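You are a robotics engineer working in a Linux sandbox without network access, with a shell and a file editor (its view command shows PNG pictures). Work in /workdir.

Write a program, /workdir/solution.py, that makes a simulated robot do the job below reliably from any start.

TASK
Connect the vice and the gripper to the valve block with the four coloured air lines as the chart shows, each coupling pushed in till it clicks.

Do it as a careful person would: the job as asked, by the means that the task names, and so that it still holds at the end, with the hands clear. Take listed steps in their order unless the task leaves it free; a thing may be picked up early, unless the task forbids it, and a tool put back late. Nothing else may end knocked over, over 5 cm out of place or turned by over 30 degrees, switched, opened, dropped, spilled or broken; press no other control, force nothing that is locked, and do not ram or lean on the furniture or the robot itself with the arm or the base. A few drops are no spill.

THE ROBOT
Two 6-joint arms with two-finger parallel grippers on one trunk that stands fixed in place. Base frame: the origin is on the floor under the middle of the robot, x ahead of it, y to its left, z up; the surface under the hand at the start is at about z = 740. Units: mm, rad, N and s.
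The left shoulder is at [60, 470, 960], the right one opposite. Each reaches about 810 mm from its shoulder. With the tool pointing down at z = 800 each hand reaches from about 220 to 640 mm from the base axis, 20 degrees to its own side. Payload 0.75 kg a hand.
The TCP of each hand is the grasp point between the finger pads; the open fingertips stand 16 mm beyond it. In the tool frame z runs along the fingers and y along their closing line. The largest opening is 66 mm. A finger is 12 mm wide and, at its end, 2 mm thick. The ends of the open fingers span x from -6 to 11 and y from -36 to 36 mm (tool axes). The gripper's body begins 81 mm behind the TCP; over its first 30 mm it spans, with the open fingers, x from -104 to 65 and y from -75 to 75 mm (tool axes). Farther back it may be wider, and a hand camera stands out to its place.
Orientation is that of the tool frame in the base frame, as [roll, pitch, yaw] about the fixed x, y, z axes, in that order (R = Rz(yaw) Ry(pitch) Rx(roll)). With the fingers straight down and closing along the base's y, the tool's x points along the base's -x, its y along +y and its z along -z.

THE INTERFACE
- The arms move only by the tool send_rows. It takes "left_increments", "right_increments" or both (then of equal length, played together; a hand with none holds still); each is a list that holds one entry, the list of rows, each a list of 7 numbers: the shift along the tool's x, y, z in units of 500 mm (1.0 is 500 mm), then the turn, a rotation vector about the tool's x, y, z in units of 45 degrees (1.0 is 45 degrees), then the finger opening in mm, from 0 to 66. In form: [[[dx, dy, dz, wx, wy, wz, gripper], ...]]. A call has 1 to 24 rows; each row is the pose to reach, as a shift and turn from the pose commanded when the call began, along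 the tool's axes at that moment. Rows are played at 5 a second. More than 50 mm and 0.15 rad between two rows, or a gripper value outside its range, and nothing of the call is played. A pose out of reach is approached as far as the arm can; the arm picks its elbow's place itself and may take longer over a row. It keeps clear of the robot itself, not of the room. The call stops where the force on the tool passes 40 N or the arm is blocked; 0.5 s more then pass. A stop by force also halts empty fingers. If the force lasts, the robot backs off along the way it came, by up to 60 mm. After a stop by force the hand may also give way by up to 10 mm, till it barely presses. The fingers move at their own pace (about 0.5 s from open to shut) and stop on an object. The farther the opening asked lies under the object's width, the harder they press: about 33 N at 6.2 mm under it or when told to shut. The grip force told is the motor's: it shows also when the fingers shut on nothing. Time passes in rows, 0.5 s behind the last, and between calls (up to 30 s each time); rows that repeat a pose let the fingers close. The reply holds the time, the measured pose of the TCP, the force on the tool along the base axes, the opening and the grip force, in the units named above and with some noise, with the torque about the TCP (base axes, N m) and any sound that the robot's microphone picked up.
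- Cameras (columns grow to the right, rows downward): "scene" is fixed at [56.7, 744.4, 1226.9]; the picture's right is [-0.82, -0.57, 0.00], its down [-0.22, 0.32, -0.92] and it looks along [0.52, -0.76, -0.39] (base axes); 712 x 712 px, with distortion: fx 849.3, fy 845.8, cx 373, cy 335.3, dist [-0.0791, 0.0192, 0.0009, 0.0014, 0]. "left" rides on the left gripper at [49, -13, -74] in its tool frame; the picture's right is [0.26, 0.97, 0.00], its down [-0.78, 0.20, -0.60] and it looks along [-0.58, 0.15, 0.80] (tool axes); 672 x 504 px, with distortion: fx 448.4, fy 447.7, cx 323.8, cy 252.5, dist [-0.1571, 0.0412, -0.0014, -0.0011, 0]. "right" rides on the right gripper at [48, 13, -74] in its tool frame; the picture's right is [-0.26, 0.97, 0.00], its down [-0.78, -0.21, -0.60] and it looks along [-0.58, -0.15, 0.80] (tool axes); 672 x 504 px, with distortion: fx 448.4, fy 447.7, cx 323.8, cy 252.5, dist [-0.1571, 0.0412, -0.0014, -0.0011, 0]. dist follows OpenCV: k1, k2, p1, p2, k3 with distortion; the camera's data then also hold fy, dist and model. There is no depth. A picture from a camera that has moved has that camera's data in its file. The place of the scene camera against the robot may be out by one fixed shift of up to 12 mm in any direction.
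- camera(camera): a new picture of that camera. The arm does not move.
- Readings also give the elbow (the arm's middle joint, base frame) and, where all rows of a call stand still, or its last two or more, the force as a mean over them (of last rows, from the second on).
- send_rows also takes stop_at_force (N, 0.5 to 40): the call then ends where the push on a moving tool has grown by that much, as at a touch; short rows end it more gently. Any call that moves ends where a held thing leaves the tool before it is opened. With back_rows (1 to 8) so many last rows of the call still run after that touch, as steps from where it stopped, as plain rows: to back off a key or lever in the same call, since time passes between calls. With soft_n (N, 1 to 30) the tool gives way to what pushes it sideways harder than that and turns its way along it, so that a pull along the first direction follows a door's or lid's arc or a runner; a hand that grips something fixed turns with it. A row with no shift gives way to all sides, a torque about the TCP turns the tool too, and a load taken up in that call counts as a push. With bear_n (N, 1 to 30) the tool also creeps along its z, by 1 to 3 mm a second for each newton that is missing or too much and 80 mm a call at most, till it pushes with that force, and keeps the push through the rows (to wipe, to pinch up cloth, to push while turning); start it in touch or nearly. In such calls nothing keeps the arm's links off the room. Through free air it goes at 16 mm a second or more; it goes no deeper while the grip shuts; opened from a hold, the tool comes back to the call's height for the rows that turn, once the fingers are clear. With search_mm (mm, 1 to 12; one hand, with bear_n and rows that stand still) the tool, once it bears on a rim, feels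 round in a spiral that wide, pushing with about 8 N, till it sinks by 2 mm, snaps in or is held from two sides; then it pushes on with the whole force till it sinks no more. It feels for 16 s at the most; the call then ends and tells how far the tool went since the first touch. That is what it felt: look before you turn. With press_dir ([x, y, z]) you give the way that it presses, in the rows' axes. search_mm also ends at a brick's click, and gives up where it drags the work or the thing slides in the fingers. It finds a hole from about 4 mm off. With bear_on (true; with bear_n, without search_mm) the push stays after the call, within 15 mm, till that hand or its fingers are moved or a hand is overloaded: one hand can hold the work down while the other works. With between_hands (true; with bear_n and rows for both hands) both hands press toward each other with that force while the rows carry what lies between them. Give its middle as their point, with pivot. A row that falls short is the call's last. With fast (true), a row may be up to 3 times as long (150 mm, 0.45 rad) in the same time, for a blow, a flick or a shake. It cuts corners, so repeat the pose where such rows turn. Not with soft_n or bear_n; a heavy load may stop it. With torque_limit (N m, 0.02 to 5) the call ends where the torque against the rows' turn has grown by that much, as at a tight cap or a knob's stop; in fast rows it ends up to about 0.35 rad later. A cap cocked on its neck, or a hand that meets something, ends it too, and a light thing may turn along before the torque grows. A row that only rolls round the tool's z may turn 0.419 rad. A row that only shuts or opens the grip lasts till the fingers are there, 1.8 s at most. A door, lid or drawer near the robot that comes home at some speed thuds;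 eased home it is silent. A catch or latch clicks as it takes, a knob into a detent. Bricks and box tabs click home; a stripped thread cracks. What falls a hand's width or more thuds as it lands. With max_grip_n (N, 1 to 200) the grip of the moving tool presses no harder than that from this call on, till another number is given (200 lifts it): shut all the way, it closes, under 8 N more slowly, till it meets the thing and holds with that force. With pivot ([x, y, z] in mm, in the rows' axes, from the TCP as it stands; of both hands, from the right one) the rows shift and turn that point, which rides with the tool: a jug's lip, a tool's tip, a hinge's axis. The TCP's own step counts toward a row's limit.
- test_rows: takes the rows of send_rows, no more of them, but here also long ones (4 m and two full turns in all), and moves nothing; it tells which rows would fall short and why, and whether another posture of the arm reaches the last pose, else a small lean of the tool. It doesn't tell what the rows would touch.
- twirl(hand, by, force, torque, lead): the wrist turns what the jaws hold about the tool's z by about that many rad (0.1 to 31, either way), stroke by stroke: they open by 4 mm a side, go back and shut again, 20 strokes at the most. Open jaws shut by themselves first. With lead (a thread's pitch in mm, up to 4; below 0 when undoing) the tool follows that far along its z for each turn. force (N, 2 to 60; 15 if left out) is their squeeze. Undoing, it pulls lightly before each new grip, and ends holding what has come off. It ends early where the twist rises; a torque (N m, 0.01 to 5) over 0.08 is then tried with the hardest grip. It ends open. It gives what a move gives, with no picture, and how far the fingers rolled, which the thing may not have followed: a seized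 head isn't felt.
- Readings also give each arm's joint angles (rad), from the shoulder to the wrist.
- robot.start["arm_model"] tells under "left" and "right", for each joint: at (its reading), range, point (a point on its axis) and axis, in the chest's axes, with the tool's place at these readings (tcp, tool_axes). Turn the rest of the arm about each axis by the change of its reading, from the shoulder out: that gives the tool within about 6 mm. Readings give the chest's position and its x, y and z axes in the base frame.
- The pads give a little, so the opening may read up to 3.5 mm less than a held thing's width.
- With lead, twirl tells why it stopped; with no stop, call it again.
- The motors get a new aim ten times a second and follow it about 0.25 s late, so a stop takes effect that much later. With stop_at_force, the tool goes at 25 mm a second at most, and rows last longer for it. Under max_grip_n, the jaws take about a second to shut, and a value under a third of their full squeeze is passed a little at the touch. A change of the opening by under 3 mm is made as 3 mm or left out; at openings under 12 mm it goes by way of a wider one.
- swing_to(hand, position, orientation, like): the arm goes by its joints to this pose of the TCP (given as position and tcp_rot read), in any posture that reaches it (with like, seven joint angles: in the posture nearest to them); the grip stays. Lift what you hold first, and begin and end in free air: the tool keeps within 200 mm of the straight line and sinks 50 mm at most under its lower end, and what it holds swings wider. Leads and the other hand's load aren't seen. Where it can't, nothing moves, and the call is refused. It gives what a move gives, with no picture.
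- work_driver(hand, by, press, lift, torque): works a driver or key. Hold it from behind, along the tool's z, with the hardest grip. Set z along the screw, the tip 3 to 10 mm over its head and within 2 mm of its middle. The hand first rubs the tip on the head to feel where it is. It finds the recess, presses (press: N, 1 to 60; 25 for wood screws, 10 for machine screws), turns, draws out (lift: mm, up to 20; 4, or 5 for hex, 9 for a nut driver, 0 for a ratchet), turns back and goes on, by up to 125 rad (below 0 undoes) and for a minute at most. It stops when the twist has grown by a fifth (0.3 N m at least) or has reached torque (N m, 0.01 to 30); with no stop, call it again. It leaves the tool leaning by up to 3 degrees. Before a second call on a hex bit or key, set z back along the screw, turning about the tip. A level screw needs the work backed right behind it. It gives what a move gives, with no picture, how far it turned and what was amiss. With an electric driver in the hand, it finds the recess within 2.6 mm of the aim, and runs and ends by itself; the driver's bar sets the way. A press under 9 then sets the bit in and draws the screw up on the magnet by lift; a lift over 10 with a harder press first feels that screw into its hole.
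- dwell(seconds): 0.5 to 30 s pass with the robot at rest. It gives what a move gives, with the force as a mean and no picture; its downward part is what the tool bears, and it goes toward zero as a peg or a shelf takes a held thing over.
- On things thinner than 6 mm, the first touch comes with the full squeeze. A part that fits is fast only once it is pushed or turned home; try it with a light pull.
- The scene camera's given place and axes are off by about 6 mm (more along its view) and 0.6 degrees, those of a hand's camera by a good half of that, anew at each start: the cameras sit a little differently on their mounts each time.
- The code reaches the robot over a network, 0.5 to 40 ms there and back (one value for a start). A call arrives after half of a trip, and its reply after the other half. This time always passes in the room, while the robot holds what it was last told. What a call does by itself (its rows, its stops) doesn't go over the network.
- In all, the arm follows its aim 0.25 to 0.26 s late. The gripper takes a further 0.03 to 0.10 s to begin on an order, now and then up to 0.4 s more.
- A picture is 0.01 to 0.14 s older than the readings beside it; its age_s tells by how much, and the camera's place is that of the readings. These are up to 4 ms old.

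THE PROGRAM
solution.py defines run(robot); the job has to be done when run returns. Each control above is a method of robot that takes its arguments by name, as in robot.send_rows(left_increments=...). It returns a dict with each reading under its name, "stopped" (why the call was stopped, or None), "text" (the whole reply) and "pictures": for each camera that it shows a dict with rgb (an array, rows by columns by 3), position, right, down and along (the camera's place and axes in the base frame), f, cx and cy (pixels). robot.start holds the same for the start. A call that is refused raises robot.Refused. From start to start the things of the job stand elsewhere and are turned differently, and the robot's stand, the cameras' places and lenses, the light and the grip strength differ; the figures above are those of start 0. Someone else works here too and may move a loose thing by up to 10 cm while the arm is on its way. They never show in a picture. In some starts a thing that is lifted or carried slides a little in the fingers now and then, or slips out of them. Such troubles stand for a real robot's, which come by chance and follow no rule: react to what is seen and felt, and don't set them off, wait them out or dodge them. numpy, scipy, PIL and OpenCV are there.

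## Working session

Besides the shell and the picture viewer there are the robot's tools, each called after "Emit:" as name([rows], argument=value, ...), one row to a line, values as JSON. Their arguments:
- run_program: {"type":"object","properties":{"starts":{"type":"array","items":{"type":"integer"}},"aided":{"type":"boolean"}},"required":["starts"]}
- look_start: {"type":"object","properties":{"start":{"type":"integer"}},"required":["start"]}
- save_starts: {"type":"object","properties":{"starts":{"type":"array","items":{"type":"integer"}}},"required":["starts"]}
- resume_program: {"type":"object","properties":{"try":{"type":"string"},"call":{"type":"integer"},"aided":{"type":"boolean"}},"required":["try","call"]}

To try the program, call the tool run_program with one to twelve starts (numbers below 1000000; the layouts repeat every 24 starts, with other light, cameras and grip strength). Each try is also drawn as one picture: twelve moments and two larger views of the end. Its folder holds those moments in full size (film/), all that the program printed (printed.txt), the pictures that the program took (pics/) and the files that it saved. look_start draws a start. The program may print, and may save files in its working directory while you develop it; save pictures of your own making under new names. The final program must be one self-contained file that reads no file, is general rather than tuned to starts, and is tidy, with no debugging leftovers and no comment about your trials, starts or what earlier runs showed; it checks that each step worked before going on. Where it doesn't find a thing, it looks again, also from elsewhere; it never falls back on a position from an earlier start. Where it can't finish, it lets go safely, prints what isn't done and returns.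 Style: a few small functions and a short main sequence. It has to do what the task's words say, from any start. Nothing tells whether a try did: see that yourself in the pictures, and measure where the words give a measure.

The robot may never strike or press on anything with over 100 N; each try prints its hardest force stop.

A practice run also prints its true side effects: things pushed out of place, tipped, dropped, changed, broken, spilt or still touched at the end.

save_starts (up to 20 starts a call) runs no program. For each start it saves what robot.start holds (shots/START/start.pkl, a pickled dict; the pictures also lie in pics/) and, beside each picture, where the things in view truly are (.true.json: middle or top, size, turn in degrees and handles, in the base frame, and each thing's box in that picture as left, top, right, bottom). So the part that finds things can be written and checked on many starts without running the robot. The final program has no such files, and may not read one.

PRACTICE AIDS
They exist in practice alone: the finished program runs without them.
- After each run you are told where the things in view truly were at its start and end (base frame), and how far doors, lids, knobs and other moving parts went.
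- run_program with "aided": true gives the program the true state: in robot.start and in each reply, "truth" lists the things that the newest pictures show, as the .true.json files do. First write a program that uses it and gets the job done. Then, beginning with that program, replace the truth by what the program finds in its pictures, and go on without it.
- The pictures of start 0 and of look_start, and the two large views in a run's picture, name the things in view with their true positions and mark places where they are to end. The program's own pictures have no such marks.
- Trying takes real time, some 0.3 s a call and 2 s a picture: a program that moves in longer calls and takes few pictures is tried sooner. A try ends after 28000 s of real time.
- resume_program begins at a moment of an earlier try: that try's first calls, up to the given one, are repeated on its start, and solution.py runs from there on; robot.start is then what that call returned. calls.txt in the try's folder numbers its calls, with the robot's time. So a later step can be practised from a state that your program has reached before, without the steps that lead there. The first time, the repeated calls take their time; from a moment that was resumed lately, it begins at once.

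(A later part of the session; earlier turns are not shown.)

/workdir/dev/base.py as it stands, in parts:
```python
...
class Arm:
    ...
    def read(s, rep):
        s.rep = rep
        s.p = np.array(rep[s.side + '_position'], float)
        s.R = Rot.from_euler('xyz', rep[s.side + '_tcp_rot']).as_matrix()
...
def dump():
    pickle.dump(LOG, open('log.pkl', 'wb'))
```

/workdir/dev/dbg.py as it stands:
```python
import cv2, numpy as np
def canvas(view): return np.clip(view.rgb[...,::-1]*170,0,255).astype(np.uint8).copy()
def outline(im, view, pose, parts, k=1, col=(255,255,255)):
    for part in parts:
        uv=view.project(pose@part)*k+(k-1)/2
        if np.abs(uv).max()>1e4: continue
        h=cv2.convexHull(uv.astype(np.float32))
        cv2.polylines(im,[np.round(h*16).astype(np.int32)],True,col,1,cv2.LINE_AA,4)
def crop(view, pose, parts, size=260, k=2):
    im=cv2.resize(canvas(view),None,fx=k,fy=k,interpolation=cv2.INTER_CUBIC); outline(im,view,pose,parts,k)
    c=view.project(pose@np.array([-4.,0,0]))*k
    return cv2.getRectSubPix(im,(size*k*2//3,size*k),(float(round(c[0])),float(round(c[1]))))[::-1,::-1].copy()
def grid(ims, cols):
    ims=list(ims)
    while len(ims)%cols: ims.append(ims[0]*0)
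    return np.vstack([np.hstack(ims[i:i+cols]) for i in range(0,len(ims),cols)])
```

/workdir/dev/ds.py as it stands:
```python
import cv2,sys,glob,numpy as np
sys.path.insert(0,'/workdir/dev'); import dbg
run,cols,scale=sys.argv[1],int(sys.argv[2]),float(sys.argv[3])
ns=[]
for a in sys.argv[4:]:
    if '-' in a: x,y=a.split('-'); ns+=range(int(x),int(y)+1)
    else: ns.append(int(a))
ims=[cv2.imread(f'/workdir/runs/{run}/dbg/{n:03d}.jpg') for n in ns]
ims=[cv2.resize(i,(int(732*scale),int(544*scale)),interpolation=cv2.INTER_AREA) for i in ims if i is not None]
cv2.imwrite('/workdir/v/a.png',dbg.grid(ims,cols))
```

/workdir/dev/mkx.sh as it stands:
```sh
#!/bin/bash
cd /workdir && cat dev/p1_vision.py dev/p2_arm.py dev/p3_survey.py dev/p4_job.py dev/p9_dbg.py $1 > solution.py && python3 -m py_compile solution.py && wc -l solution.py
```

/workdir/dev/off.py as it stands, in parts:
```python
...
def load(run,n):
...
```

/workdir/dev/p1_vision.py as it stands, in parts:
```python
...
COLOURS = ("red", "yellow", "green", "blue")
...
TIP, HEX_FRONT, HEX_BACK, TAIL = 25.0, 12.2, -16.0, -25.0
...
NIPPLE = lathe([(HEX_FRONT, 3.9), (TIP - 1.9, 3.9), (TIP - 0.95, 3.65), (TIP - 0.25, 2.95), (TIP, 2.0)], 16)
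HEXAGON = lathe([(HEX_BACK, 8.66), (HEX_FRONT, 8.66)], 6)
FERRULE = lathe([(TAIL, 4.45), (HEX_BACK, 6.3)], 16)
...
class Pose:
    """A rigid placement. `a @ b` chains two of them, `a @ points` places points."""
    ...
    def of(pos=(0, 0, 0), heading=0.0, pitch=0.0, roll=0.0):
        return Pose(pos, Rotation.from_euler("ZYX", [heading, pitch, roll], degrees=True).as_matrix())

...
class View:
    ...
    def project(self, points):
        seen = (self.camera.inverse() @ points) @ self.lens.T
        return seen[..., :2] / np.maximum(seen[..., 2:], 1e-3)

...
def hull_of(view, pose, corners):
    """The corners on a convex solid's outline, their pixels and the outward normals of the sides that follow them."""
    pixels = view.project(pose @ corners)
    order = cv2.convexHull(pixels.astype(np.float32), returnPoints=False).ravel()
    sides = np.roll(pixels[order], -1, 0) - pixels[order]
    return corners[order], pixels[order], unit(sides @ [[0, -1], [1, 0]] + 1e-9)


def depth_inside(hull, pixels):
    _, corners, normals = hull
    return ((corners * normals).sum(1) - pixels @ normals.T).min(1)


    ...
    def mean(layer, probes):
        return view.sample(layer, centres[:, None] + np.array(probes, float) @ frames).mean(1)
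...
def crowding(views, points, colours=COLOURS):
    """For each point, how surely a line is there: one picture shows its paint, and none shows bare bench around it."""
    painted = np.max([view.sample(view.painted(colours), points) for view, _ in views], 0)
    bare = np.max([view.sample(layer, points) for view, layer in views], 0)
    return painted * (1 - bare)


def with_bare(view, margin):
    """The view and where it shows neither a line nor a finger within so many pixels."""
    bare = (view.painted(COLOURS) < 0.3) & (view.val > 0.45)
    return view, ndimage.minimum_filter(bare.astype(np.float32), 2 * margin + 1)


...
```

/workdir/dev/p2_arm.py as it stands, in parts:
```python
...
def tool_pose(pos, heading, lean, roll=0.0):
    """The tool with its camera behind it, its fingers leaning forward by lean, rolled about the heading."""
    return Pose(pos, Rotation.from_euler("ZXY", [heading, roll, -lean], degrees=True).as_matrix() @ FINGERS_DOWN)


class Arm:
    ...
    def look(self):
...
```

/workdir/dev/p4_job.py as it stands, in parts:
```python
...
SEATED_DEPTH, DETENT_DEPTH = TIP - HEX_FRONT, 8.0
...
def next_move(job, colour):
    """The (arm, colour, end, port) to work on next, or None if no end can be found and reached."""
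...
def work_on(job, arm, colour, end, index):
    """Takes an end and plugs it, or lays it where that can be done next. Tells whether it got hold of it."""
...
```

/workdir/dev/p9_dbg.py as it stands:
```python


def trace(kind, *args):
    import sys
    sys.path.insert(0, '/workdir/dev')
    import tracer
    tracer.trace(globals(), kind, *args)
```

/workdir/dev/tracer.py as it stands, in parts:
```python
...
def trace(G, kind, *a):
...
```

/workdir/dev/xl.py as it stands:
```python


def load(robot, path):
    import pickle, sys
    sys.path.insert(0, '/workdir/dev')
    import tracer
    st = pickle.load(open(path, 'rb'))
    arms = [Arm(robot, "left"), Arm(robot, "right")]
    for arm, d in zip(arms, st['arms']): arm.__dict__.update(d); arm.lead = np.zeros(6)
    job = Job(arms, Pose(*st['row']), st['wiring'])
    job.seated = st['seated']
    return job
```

```bash
cd /workdir && python3 - <<'E'
import re,glob,numpy as np
for d in sorted(glob.glob('runs/02[5-9]*')+glob.glob('runs/031*')):
    try: L=open(d+'/log.txt').read().split('\n')
    except: continue
    n=0
    for l in L:
        m=re.search(r'err \[(.*?)\] (\S+)',l)
        if m and 'stopped' not in l and (np.linalg.norm([float(x) for x in m.group(1).split()])>16 or float(m.group(2))>5):
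            n+=1
            if n<3: print(d[5:],l[4:130])
E
python3 - <<'E'
import pickle,numpy as np
st=pickle.load(open('/workdir/shots/0/start.pkl','rb'))
m=st['arm_model']['left']; P=np.array(m['point']); print(P.round(1), np.round(m['tcp'],1), np.round(m['axis'],2))
print(np.linalg.norm(P[3]-P[1]), np.linalg.norm(P[5]-P[3]), np.linalg.norm(m['tcp']-P[5]))
E
```

```text
027_start12 mv r t=238.5 [ 208. -103.  780.] [106.  24.  10.] err [ 8.6 -2.4 54.9] 0.5 F[-0.2 -0.3  4. ] w28.0
027_start12 mv l t=371.1 [ 327. -106.  832.] [  0. -12.  18.] err [ -0.5   6.9 -17.4] 1.8 F[-4.8 14.7  0.2] w13.6
028_start16 mv l t=715.5 [488.  57. 796.] [-0.  0. 18.] err [10.8 15.2 -1. ] 2.6 F[-11.4  16.3   1. ] w15.4
028_start16 mv l t=1903.9 [453.  31. 873.] [26.  2.  8.] err [ -2.1   1.3 -16.4] 1.6 F[ 2.  -2.1 -2.7] w28.1
028_start22 mv l t=463.9 [349. 115. 851.] [75. 11.  9.] err [ -4.1   5.3 -20.6] 2.6 F[-0.1 -0.5 -6. ] w4.0
028_start22 mv r t=1118.6 [337. 114. 833.] [-1. 20. 18.] err [  7.5  -7.3 -16.7] 2.3 F[ -4.7 -14.6   1.2] w5.0
028_start32 mv r t=658.9 [ 431. -215. 1081.] [ 15.  -0. -21.] err [ -7.6   0.  -21.3] 0.3 F[-12.   -6.4  -5.4] w27.6
028_start32 mv r t=660.5 [ 360. -149. 1063.] [ 89.   0. -24.] err [ 56.2 -58.8  -3.7] 64.7 F[0.2 1.1 1.9] w65.7
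028_start38 mv r t=473.3 [356. 155. 832.] [-0. 44. 18.] err [  4.2  -6.  -14.5] 2.0 F[ -4.7 -11.2   2.4] w6.3
028_start44 mv l t=335.8 [478. -32. 856.] [ 16. -23.  11.] err [ -4.3   9.9 -50.6] 4.2 F[ 19.3 -20.9 -20.9] w4.8
028_start44 mv l t=549.8 [475. 225. 850.] [10.  0. 18.] err [ -3.7   6.1 -22.9] 2.4 F[  7.8  -3.3 -22.5] w15.3
028_start47 mv r t=1019.3 [ 461. -468.  887.] [158.  12.  18.] err [ 0.  13.4 -9.4] 2.7 F[-7.8  2.7 -0.2] w4.6
031_start29 mv l t=451.1 [486.  59. 798.] [ 0. -0. 18.] err [15.3 21.7 -2.5] 3.2 F[-11.5  20.3   1.8] w15.4
031_start29 mv l t=453.1 [498.  59. 798.] [ 1.  0. 15.] err [ 9.2 16.5 -3.1] 2.1 F[-13.6  26.8   0.7] w15.5
031_start56 mv l t=821.6 [463. 302. 845.] [32.  0. 18.] err [ -2.2   9.1 -13.2] 1.9 F[  4.2   1.2 -15.9] w4.4
031_start56 mv l t=1242.5 [440. 454. 765.] [-99.   0.  18.] err [  0.8 -18.3   2.7] 2.3 F[-3.3 -5.6 12.7] w2.7
031_start68 mv r t=1323.4 [ 484. -221.  761.] [-40.  -0.  25.] err [ 10.4 -17.9   0.1] 3.1 F[ 3.8  2.6 -3.5] w28.0
031_start68 mv l t=3340.5 [476. 196. 816.] [29. -1. 18.] err [ -0.9   7.7 -14.3] 1.6 F[ 8.9 -6.5 -5.5] w27.7
[[ 60.  470.  -48. ]
 [ 60.  470.    0. ]
 [ 60.  470.    0. ]
 [130.3 384.5 285.1]
 [255.3 232.5 320.9]
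 [317.8 156.5 338.8]
 [316.6 157.9 234.1]] [315.7 159.1 139.1] [[ 0.    0.   -1.  ]
 [ 0.77  0.64  0.  ]
 [ 0.    0.    0.  ]
 [ 0.77  0.64  0.  ]
 [-0.62  0.76 -0.18]
 [ 0.77  0.64 -0.  ]
 [ 0.01 -0.01  1.  ]]
305.8338601267035 300.03989734700286 199.7279649923866
```

```bash
cd /workdir && cat dev/off.py; python3 - <<'E'
import re,glob,numpy as np
out=[]
for d in sorted(glob.glob('runs/02[5-8]*')+glob.glob('runs/031*')):
    L=open(d+'/log.txt').read().split('\n'); kind=''
    for i,l in enumerate(L):
        if l.startswith(('HAUL','CONFIRM')): kind='H'
        if l.startswith('grip '): kind='p'
        if l.startswith('gripped') and kind=='p' and float(l.split()[1])>2:
            m=re.search(r'err \[(.*?)\].*F\[(.*?)\]',L[i+1])
            if m: out.append((float(m.group(2).split()[2]), m.group(2), m.group(1), d[5:], i, l.split()[1]))
out.sort(); print(len(out)); [print(o) for o in out[:14]]; print(np.percentile([o[0] for o in out],[5,25,50,75,95]))
E
```

```text
import sys,pickle,json,numpy as np,cv2
sys.path.insert(0,'/workdir/dev')
G={}
src=''.join(open(f'/workdir/dev/{p}.py').read() for p in ('p1_vision','p2_arm','p3_survey','p4_job'))+'\ndef trace(*a): pass\n'
exec(src,G); globals().update(G)
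import dbg
from PIL import Image
np.set_printoptions(suppress=True,precision=2,linewidth=200)
def load(run,n):
    import glob
    d=pickle.load(open(f'/workdir/runs/{run}/dbg/{n:03d}.pkl','rb'))
    cams=[int(l.split()[0]) for l in open(f'/workdir/runs/{run}/calls.txt') if 'camera' in l]
    fs=sorted([f for f in glob.glob(f"/workdir/runs/{run}/pics/*.png") if '/000_' not in f],key=lambda f:int(f.split('/')[-1].split('_')[0]))
    k=max(i for i,c in enumerate(cams) if c<=d['call'])
    fs=[min(fs[max(0,k-3):k+1],key=lambda f:np.linalg.norm(json.load(open(f[:-4]+'.json'))['position']-d['cam'][0]))] if d['name']=='map' else fs[k:]
    pic=json.load(open(fs[0][:-4]+'.json')); pic['rgb']=np.array(Image.open(fs[0]).convert('RGB'))
    v=View(pic); v.camera=Pose(*d['cam'])
    return v,[Pose(*c) for c in d['couplings']]
def show(p): return f"{p.pos.round(1)} {Rotation.from_matrix(p.rot).as_euler('ZYX',degrees=True).round(1)}"Traceback (most recent call last):
  File "<stdin>", line 4, in <module>
FileNotFoundError: [Errno 2] No such file or directory: 'runs/025_start3/log.txt'
```

```bash
cd /workdir && python3 - <<'E'
import re,glob,numpy as np
out=[]
for d in sorted(glob.glob('runs/02[6-8]*/log.txt')+glob.glob('runs/031*/log.txt')):
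    L=open(d).read().split('\n'); kind=''
    for i,l in enumerate(L):
        if l.startswith(('HAUL','CONFIRM')): kind='H'
        if l.startswith('grip '): kind='p'
        if l.startswith('gripped') and kind=='p' and float(l.split()[1])>2:
            m=re.search(r'err \[(.*?)\].*F\[(.*?)\]',L[i+1])
            if m: out.append((float(m.group(2).split()[2]), m.group(2), m.group(1), d[5:-8], i, l.split()[1]))
out.sort(); print(len(out)); [print(o) for o in out[:14]]; print(np.percentile([o[0] for o in out],[5,25,50,75,95]))
E
cat > dev/jaws.py <<'E'
from off import *
import re,glob
JAWS=np.array(list(product((-8,2,12),(-9,-4.5,0,4.5,9),(0,-8,-16,-24,-32))),float)
res=[]
for d in sorted(glob.glob('/workdir/runs/028*')+glob.glob('/workdir/runs/031*')):
    run=d.split('/')[-1]; L=open(d+'/log.txt').read().split('\n'); pics=[]
    for i,l in enumerate(L):
        if l.startswith('state'): pics=[]; st=l.split()[1]
        m=re.match(r'  pic (\d+) (over|lying)',l)
        if m: pics.append(int(m.group(1)))
        if l.startswith('WORK'): colour=l.split()[2]
        if l.startswith('grip ') and (('False' in l) or np.random.rand()<0.25):
            m=re.search(r't=\S+ \[(.*?)\] \[(.*?)\]',L[i+1]); p=np.array(m.group(1).split(),float); h,r,le=np.array(m.group(2).split(),float)
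            tool=tool_pose(p,h,le,r)@Pose((0,0,22))
            views=[with_bare(load(run,n)[0],6 if k<len(pics)-1 else 1) for k,n in enumerate(pics)]
            c=crowding(views,tool@JAWS,[o for o in COLOURS if o!=colour])
            res.append((round(float(c.mean()),3),run,st,pics[-1],colour,l.split()[1:4]))
res.sort(reverse=True)
for r in res[:45]: print(r)
print(len(res))
pickle.dump(res,open('/workdir/dev/jaws.pkl','wb'))
E
cd dev && time python3 jaws.py
```

```text
299
(-24.8, ' 19.3 -15.5 -24.8', ' 16.7  26.  -38.7', '031_start29', 628, '14.8')
(-22.5, '  7.8  -3.3 -22.5', ' -3.7   6.1 -22.9', '028_start44', 350, '15.3')
(-20.9, ' 19.3 -20.9 -20.9', ' -4.3   9.9 -50.6', '028_start44', 198, '4.8')
(-16.0, '  6.4  -2.7 -16. ', ' -4.6  10.  -28.7', '031_start29', 875, '4.5')
(-15.9, '  4.2   1.2 -15.9', ' -2.2   9.1 -13.2', '031_start56', 539, '4.4')
(-15.1, '  3.2   0.7 -15.1', '-4.   6.  -9.5', '028_start32', 825, '13.6')
(-14.4, '  8.6   8.2 -14.4', ' 10.5 -10.6 -24.2', '028_start44', 499, '6.7')
(-10.3, ' -0.7  -1.8 -10.3', ' -7.9  -2.5 -10.3', '028_start47', 450, '13.4')
(-10.1, '  4.8  -0.2 -10.1', ' 3.8  8.2 -5.4', '031_start40', 237, '13.4')
(-9.9, ' 6.1 -0.7 -9.9', '  9.9  12.6 -20.7', '031_start29', 610, '5.1')
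(-9.3, ' 1.2 -0.5 -9.3', '-0.6  1.7 -4.7', '027_start12', 550, '15.2')
(-9.0, ' 0.9 -0.7 -9. ', '-0.7  3.  -2.5', '031_start43', 258, '15.3')
(-8.7, ' 3.2 -0.7 -8.7', ' 0.7  6.3 -6.2', '031_start29', 268, '15.4')
(-8.5, ' 1.9 -0.8 -8.5', '-1.5  1.4 -7. ', '026_start3', 518, '15.0')
[-7.78 -6.15 -5.6  -5.25 -4.1 ]
(0.703, '028_start17', '335', 85, 'blue', ['0.0', '0.0', 'True'])
(0.551, '031_start29', '473', 107, 'red', ['2.28', '1.2', 'False'])
(0.509, '028_start44', '281', 69, 'green', ['0.0', '0.0', 'True'])
(0.493, '031_start56', '418', 95, 'blue', ['1.2', '1.2', 'False'])
(0.482, '031_start29', '492', 109, 'red', ['0.2', '0.2', 'True'])
(0.461, '031_start43', '200', 55, 'green', ['0.0', '0.0', 'True'])
(0.435, '028_start32', '585', 144, 'green', ['0.18', '0.16', 'True'])
(0.392, '028_start32', '390', 104, 'red', ['3.01', '0.27', 'True'])
(0.309, '031_start71', '344', 85, 'blue', ['1.44', '1.44', 'False'])
(0.274, '031_start71', '326', 80, 'blue', ['1.5', '1.5', 'False'])
(0.266, '028_start44', '391', 92, 'blue', ['1.64', '1.4', 'False'])
(0.262, '028_start32', '144', 37, 'yellow', ['1.26', '1.26', 'False'])
(0.255, '028_start32', '424', 111, 'red', ['3.61', '1.74', 'False'])
(0.254, '028_start32', '407', 108, 'red', ['3.09', '1.34', 'False'])
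(0.235, '031_start68', '936', 219, 'yellow', ['0.81', '0.26', 'True'])
(0.229, '031_start29', '954', 167, 'yellow', ['5.03', '1.64', 'False'])
(0.201, '031_start29', '716', 140, 'yellow', ['2.89', '1.38', 'False'])
(0.183, '031_start29', '512', 113, 'red', ['1.17', '1.1', 'False'])
(0.164, '028_start17', '371', 91, 'red', ['0.0', '0.0', 'True'])
(0.162, '028_start38', '323', 74, 'blue', ['0.0', '0.0', 'True'])
(0.162, '028_start22', '658', 136, 'red', ['0.0', '0.0', 'True'])
(0.158, '028_start38', '353', 80, 'blue', ['0.0', '0.0', 'True'])
(0.151, '031_start40', '342', 82, 'red', ['0.0', '0.0', 'True'])
(0.141, '031_start56', '325', 73, 'green', ['0.47', '0.15', 'True'])
(0.135, '028_start16', '318', 95, 'green', ['0.0', '0.0', 'True'])
(0.134, '031_start43', '379', 94, 'red', ['0.0', '0.0', 'True'])
(0.129, '031_start43', '170', 45, 'green', ['0.77', '0.34', 'True'])
(0.129, '031_start29', '347', 79, 'blue', ['0.0', '0.0', 'True'])
(0.129, '028_start47', '337', 75, 'blue', ['0.0', '0.0', 'True'])
(0.128, '031_start29', '679', 130, 'yellow', ['2.28', '1.4', 'False'])
(0.126, '031_start43', '409', 100, 'red', ['0.0', '0.0', 'True'])
(0.123, '028_start22', '541', 111, 'yellow', ['1.82', '1.26', 'False'])
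(0.123, '028_start16', '548', 145, 'red', ['1.38', '1.38', 'False'])
(0.12, '028_start22', '812', 149, 'green', ['1.44', '1.44', 'False'])
(0.12, '028_start16', '436', 120, 'blue', ['0.0', '0.0', 'True'])
(0.108, '031_start26', '217', 54, 'green', ['0.58', '0.34', 'True'])
(0.108, '028_start22', '509', 105, 'blue', ['0.0', '0.0', 'True'])
(0.102, '031_start46', '215', 53, 'blue', ['0.0', '0.0', 'True'])
(0.099, '031_start40', '370', 88, 'red', ['0.0', '0.0', 'True'])
(0.092, '028_start19', '298', 65, 'blue', ['0.32', '0.31', 'True'])
(0.09, '031_start71', '211', 54, 'green', ['0.0', '0.0', 'True'])
(0.086, '028_start38', '409', 92, 'red', ['0.0', '0.0', 'True'])
(0.081, '028_start19', '252', 59, 'green', ['0.0', '0.0', 'True'])
(0.079, '028_start44', '310', 76, 'green', ['0.0', '0.0', 'True'])
(0.077, '031_start43', '236', 62, 'green', ['0.0', '0.0', 'True'])
103
real	0m15.494s
user	0m15.244s
sys	0m0.780s
```

```bash
cd /workdir/dev && python3 - <<'E'
s=open('jaws.py').read()
s=s.replace("and (('False' in l) or np.random.rand()<0.25)","")
s=s.replace("            res.append","""            cs=load(run,pics[-1])[1]; hp=np.array(re.search(r'\\[(.*?)\\]',l).group(1).split(),float); hr=np.array(re.search(r'hpr\\[(.*?)\\]',l).group(1).split(),float)
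            cp=tool@Pose.of(hp,*hr); v=views[-1][0]
            c=c*(depth_inside(hull_of(v,cp,np.vstack([NIPPLE,HEXAGON,FERRULE])),v.project(tool@JAWS))<-5)
            if c.mean()>0.03:
                im=dbg.canvas(v)
                for p,k in zip(v.project(tool@JAWS),c): cv2.circle(im,tuple(int(x) for x in p),2,(255,0,255) if k>0.5 else (255,255,255),-1)
                x,y=np.clip(v.project(tool.pos).astype(int),130,(im.shape[1]-130,im.shape[0]-130)); im=im[y-130:y+130,x-130:x+130][::-1,::-1].copy()
                cv2.putText(im,f'{run[1:3]}_{run[9:]} @{st} {c.mean():.2f}',(5,20),0,0.6,(0,255,255),2); ims.append((c.mean(),im))
            res.append""").replace("res=[]","res=[]; ims=[]").replace("res[:45]","res[:0]")
s+="\nims.sort(key=lambda x:-x[0]); cv2.imwrite('/workdir/v/a.png',dbg.grid([i for _,i in ims[:30]],6)); print(len(ims))\n"
open('jaws.py','w').write(s)
E
python3 jaws.py
```

```text
243
26
```

View /workdir/v/a.png

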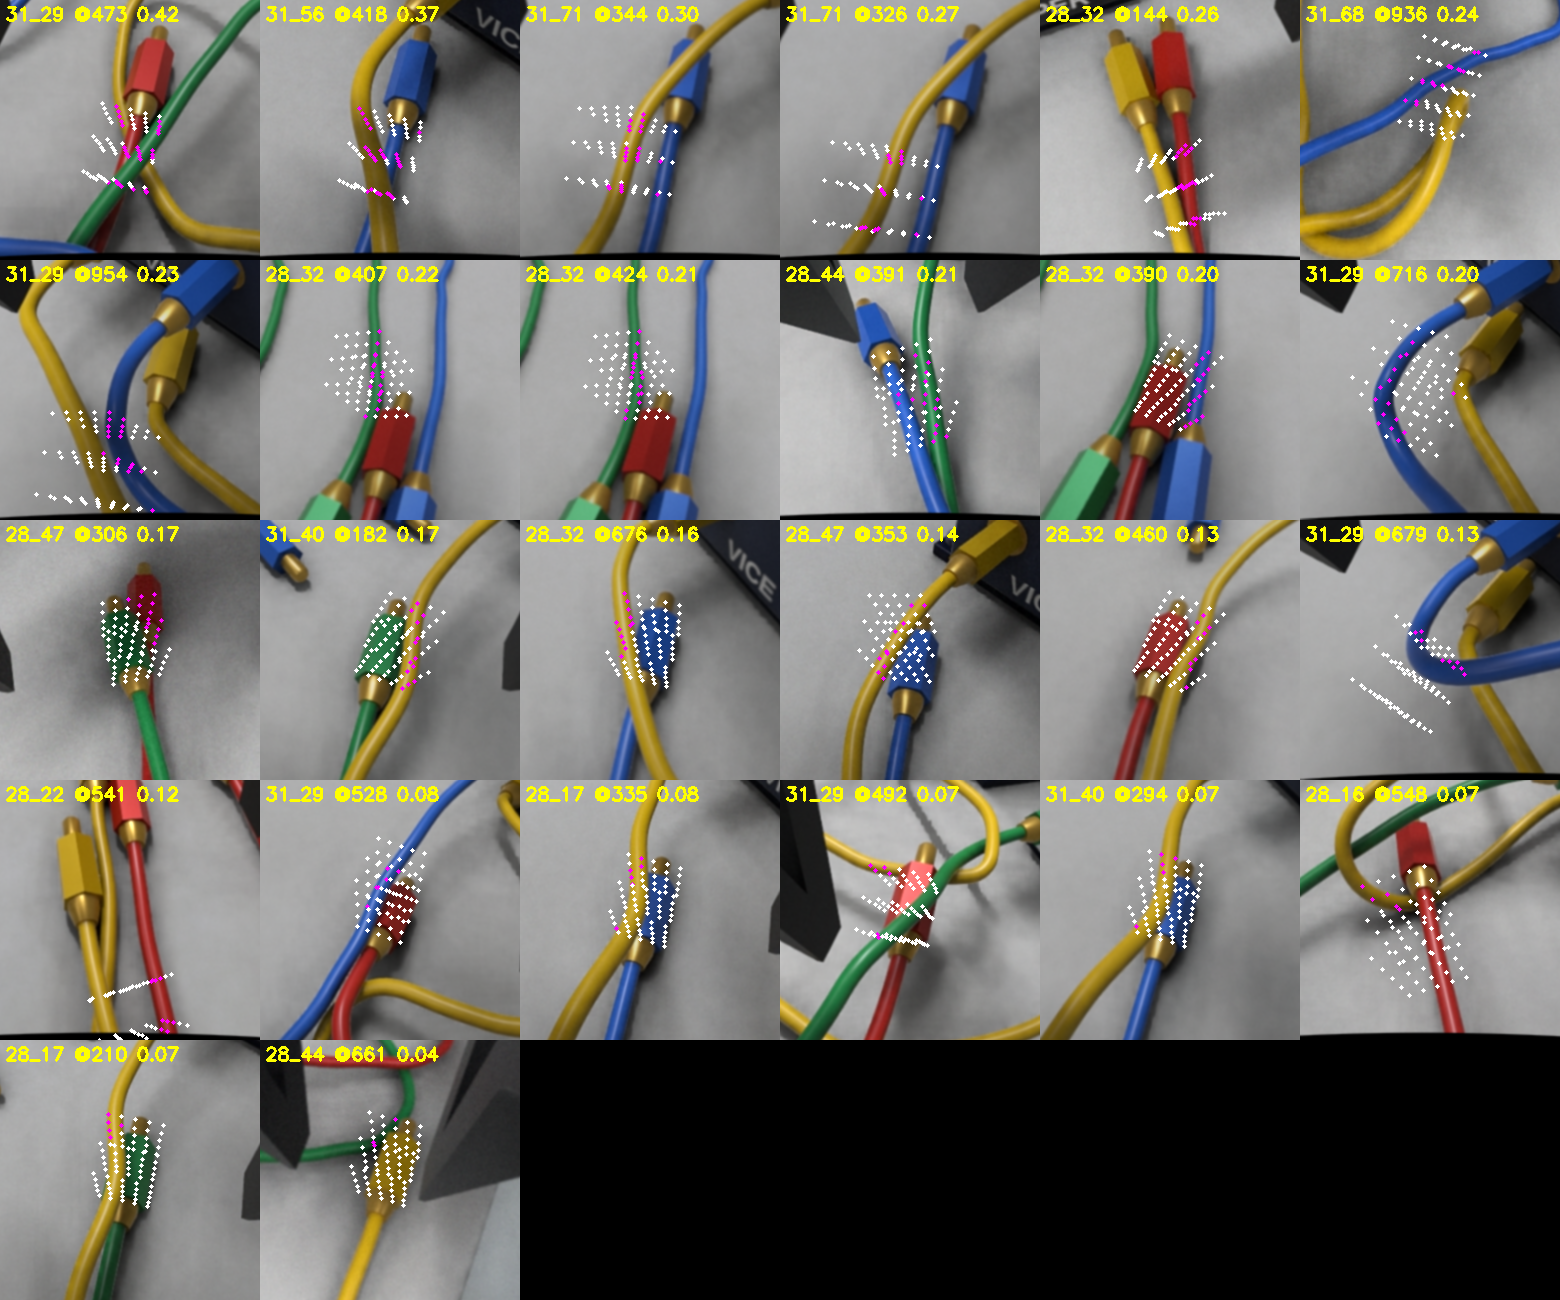

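```bash
cd /workdir && sed -n 220,240p runs/031_start68/calls.txt | tr '\n' ';'; cat > dev/x11.py <<'E'

exec(open('/workdir/dev/xl.py').read())
def run(robot):
    global take_ferrule
    job = load(robot, '/workdir/runs/031_start68/state/199.pkl')
    job.last_arm = job.arms[0]
    plain = take_ferrule
    def tf(arm, port):
        trace('pic', 'before', arm.look(), [port @ Pose((DETENT_DEPTH - TIP, 0, 0))], [port]); trace('truth', arm, port)
        held = plain(arm, port)
        trace('pic', 'after', arm.look(), [port @ Pose((DETENT_DEPTH - TIP, 0, 0))], [port]); trace('truth', arm, port)
        robot.camera(camera='scene')
        return held
    take_ferrule = tf
    work_on(job, *next_move(job, 'yellow'))
E
dev/mkx.sh dev/x11.py
```

```text
220 450.8 s send_rows;221 451.7 s send_rows;222 452.6 s send_rows;223 453.8 s send_rows;224 454.9 s send_rows;225 456.1 s send_rows;226 457.4 s send_rows;227 458.8 s send_rows;228 460.1 s send_rows;229 461.2 s send_rows;230 462.4 s send_rows;231 464.3 s send_rows;232 465.2 s send_rows;233 467.0 s send_rows;234 468.1 s send_rows;235 469.5 s send_rows;236 470.4 s send_rows;237 471.6 s send_rows;238 472.9 s send_rows;239 474.0 s send_rows;240 476.4 s send_rows;1326 solution.py
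```

Emit:
resume_program(try="031_start68", call=199, aided=true)

```text
start 68: the program ran to its end; ended at 476 s after 43 calls; force stops 0; side effects: none; picture: runs/035_start68/film.png
truly, at the start (base frame, mm): blue air line middle [375.0, 188.0, 747.0]; blue coupling middle [412.0, 45.0, 748.0], turned -125.0 degrees; blue coupling middle [474.0, 82.0, 748.0], turned -56.0 degrees; yellow air line middle [359.0, -222.0, 744.0]; yellow coupling middle [318.0, -84.0, 747.0], turned 47.0 degrees; yellow coupling middle [366.0, -78.0, 747.0], turned 121.0 degrees; red air line middle [486.0, -203.0, 744.0]; red coupling middle [448.0, -65.0, 747.0], turned 102.0 degrees; red coupling middle [495.0, -60.0, 747.0], turned 99.0 degrees; green air line middle [391.0, 151.0, 745.0]; green coupling middle [306.0, 33.0, 748.0], turned -118.0 degrees; green coupling middle [354.0, 13.0, 747.0], turned 44.0 degrees; air line chart middle [796.0, -117.0, 873.0], turned -89.0 degrees
truly, at the end (base frame, mm): blue air line middle [465.0, 453.0, 744.0]; blue coupling middle [445.0, 307.0, 747.0], turned 75.0 degrees; blue coupling middle [511.0, 315.0, 747.0], turned 52.0 degrees; yellow air line middle [491.0, 152.0, 762.0]; yellow coupling middle [532.0, -19.0, 782.0], turned -92.0 degrees; yellow coupling middle [533.0, 224.0, 783.0], turned -143.0 degrees; red air line middle [469.0, -432.0, 744.0]; red coupling middle [434.0, -290.0, 747.0], turned 30.0 degrees; red coupling middle [521.0, -292.0, 747.0], turned 104.0 degrees; green air line middle [361.0, 426.0, 745.0]; green coupling middle [344.0, 287.0, 747.0], turned 79.0 degrees; green coupling middle [372.0, 288.0, 749.0], turned -80.0 degrees
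```

```bash
cd /workdir && sed -n '/held/,$p' runs/035_start68/log.txt | cut -c1-170 | grep -v "^    mv" ; python3 dev/ds.py 035_start68 3 0.7 3-9
```

```text
  pic 4 held [-6.9  0.6 16.7] hpr[-179.4  -15.5  177.3] 0.9
  pic 5 ring [ 0.7 -1.4  1. ] 0.96
tip [-19.8  -0.6  -1.4]
tip [-12.2   0.1   0.1]
  pic 6 ring [ 0.1 -0.1  0.1] 0.86
tip [-5.4  1.6  0.1]
tip [ 1.4 -1.  -0.1]
tip [ 3.   0.3 -0.4]
tip 5 [ 3.7  0.1 -0.2]
truth [522.0, 224.0, 784.0] 86
tip 10 [5.4 0.2 0.4]
truth [524.0, 224.0, 784.0] 85
tip 14 [6.  0.1 1.6]
truth [524.0, 224.0, 785.0] 83
tip push 20/-1.5/0 [8.4 0.2 2.3]
truth [526.0, 224.0, 785.0] 83
tip push 21/-3/0 [10.6 -0.1  2.6]
truth [526.0, 224.0, 784.0] 84
tip push 21/1/1.5 [11.   0.3  2.1]
truth [526.0, 224.0, 785.0] 81
tip push 22/-1/0 [14.2 -0.   2.2]
truth [526.0, 224.0, 784.0] 84
tip push 23/-3/0 [17.7 -0.1  2.7]
truth [527.0, 224.0, 784.0] 85
  pic 7 before
truth [527.0, 224.0, 784.0] 85
regrip 7.6
  pic 8 after
truth [527.0, 224.0, 783.0] 88
tip push 22/-1.5/0 [13.8  0.5  2.1]
truth [533.0, 225.0, 783.0] 87
PLUG yellow vice OPEN True[ WARN:0@0.025] global loadsave.cpp:275 findDecoder imread_('/workdir/runs/035_start68/dbg/009.jpg'): can't open/read file: check file path/integrity
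```

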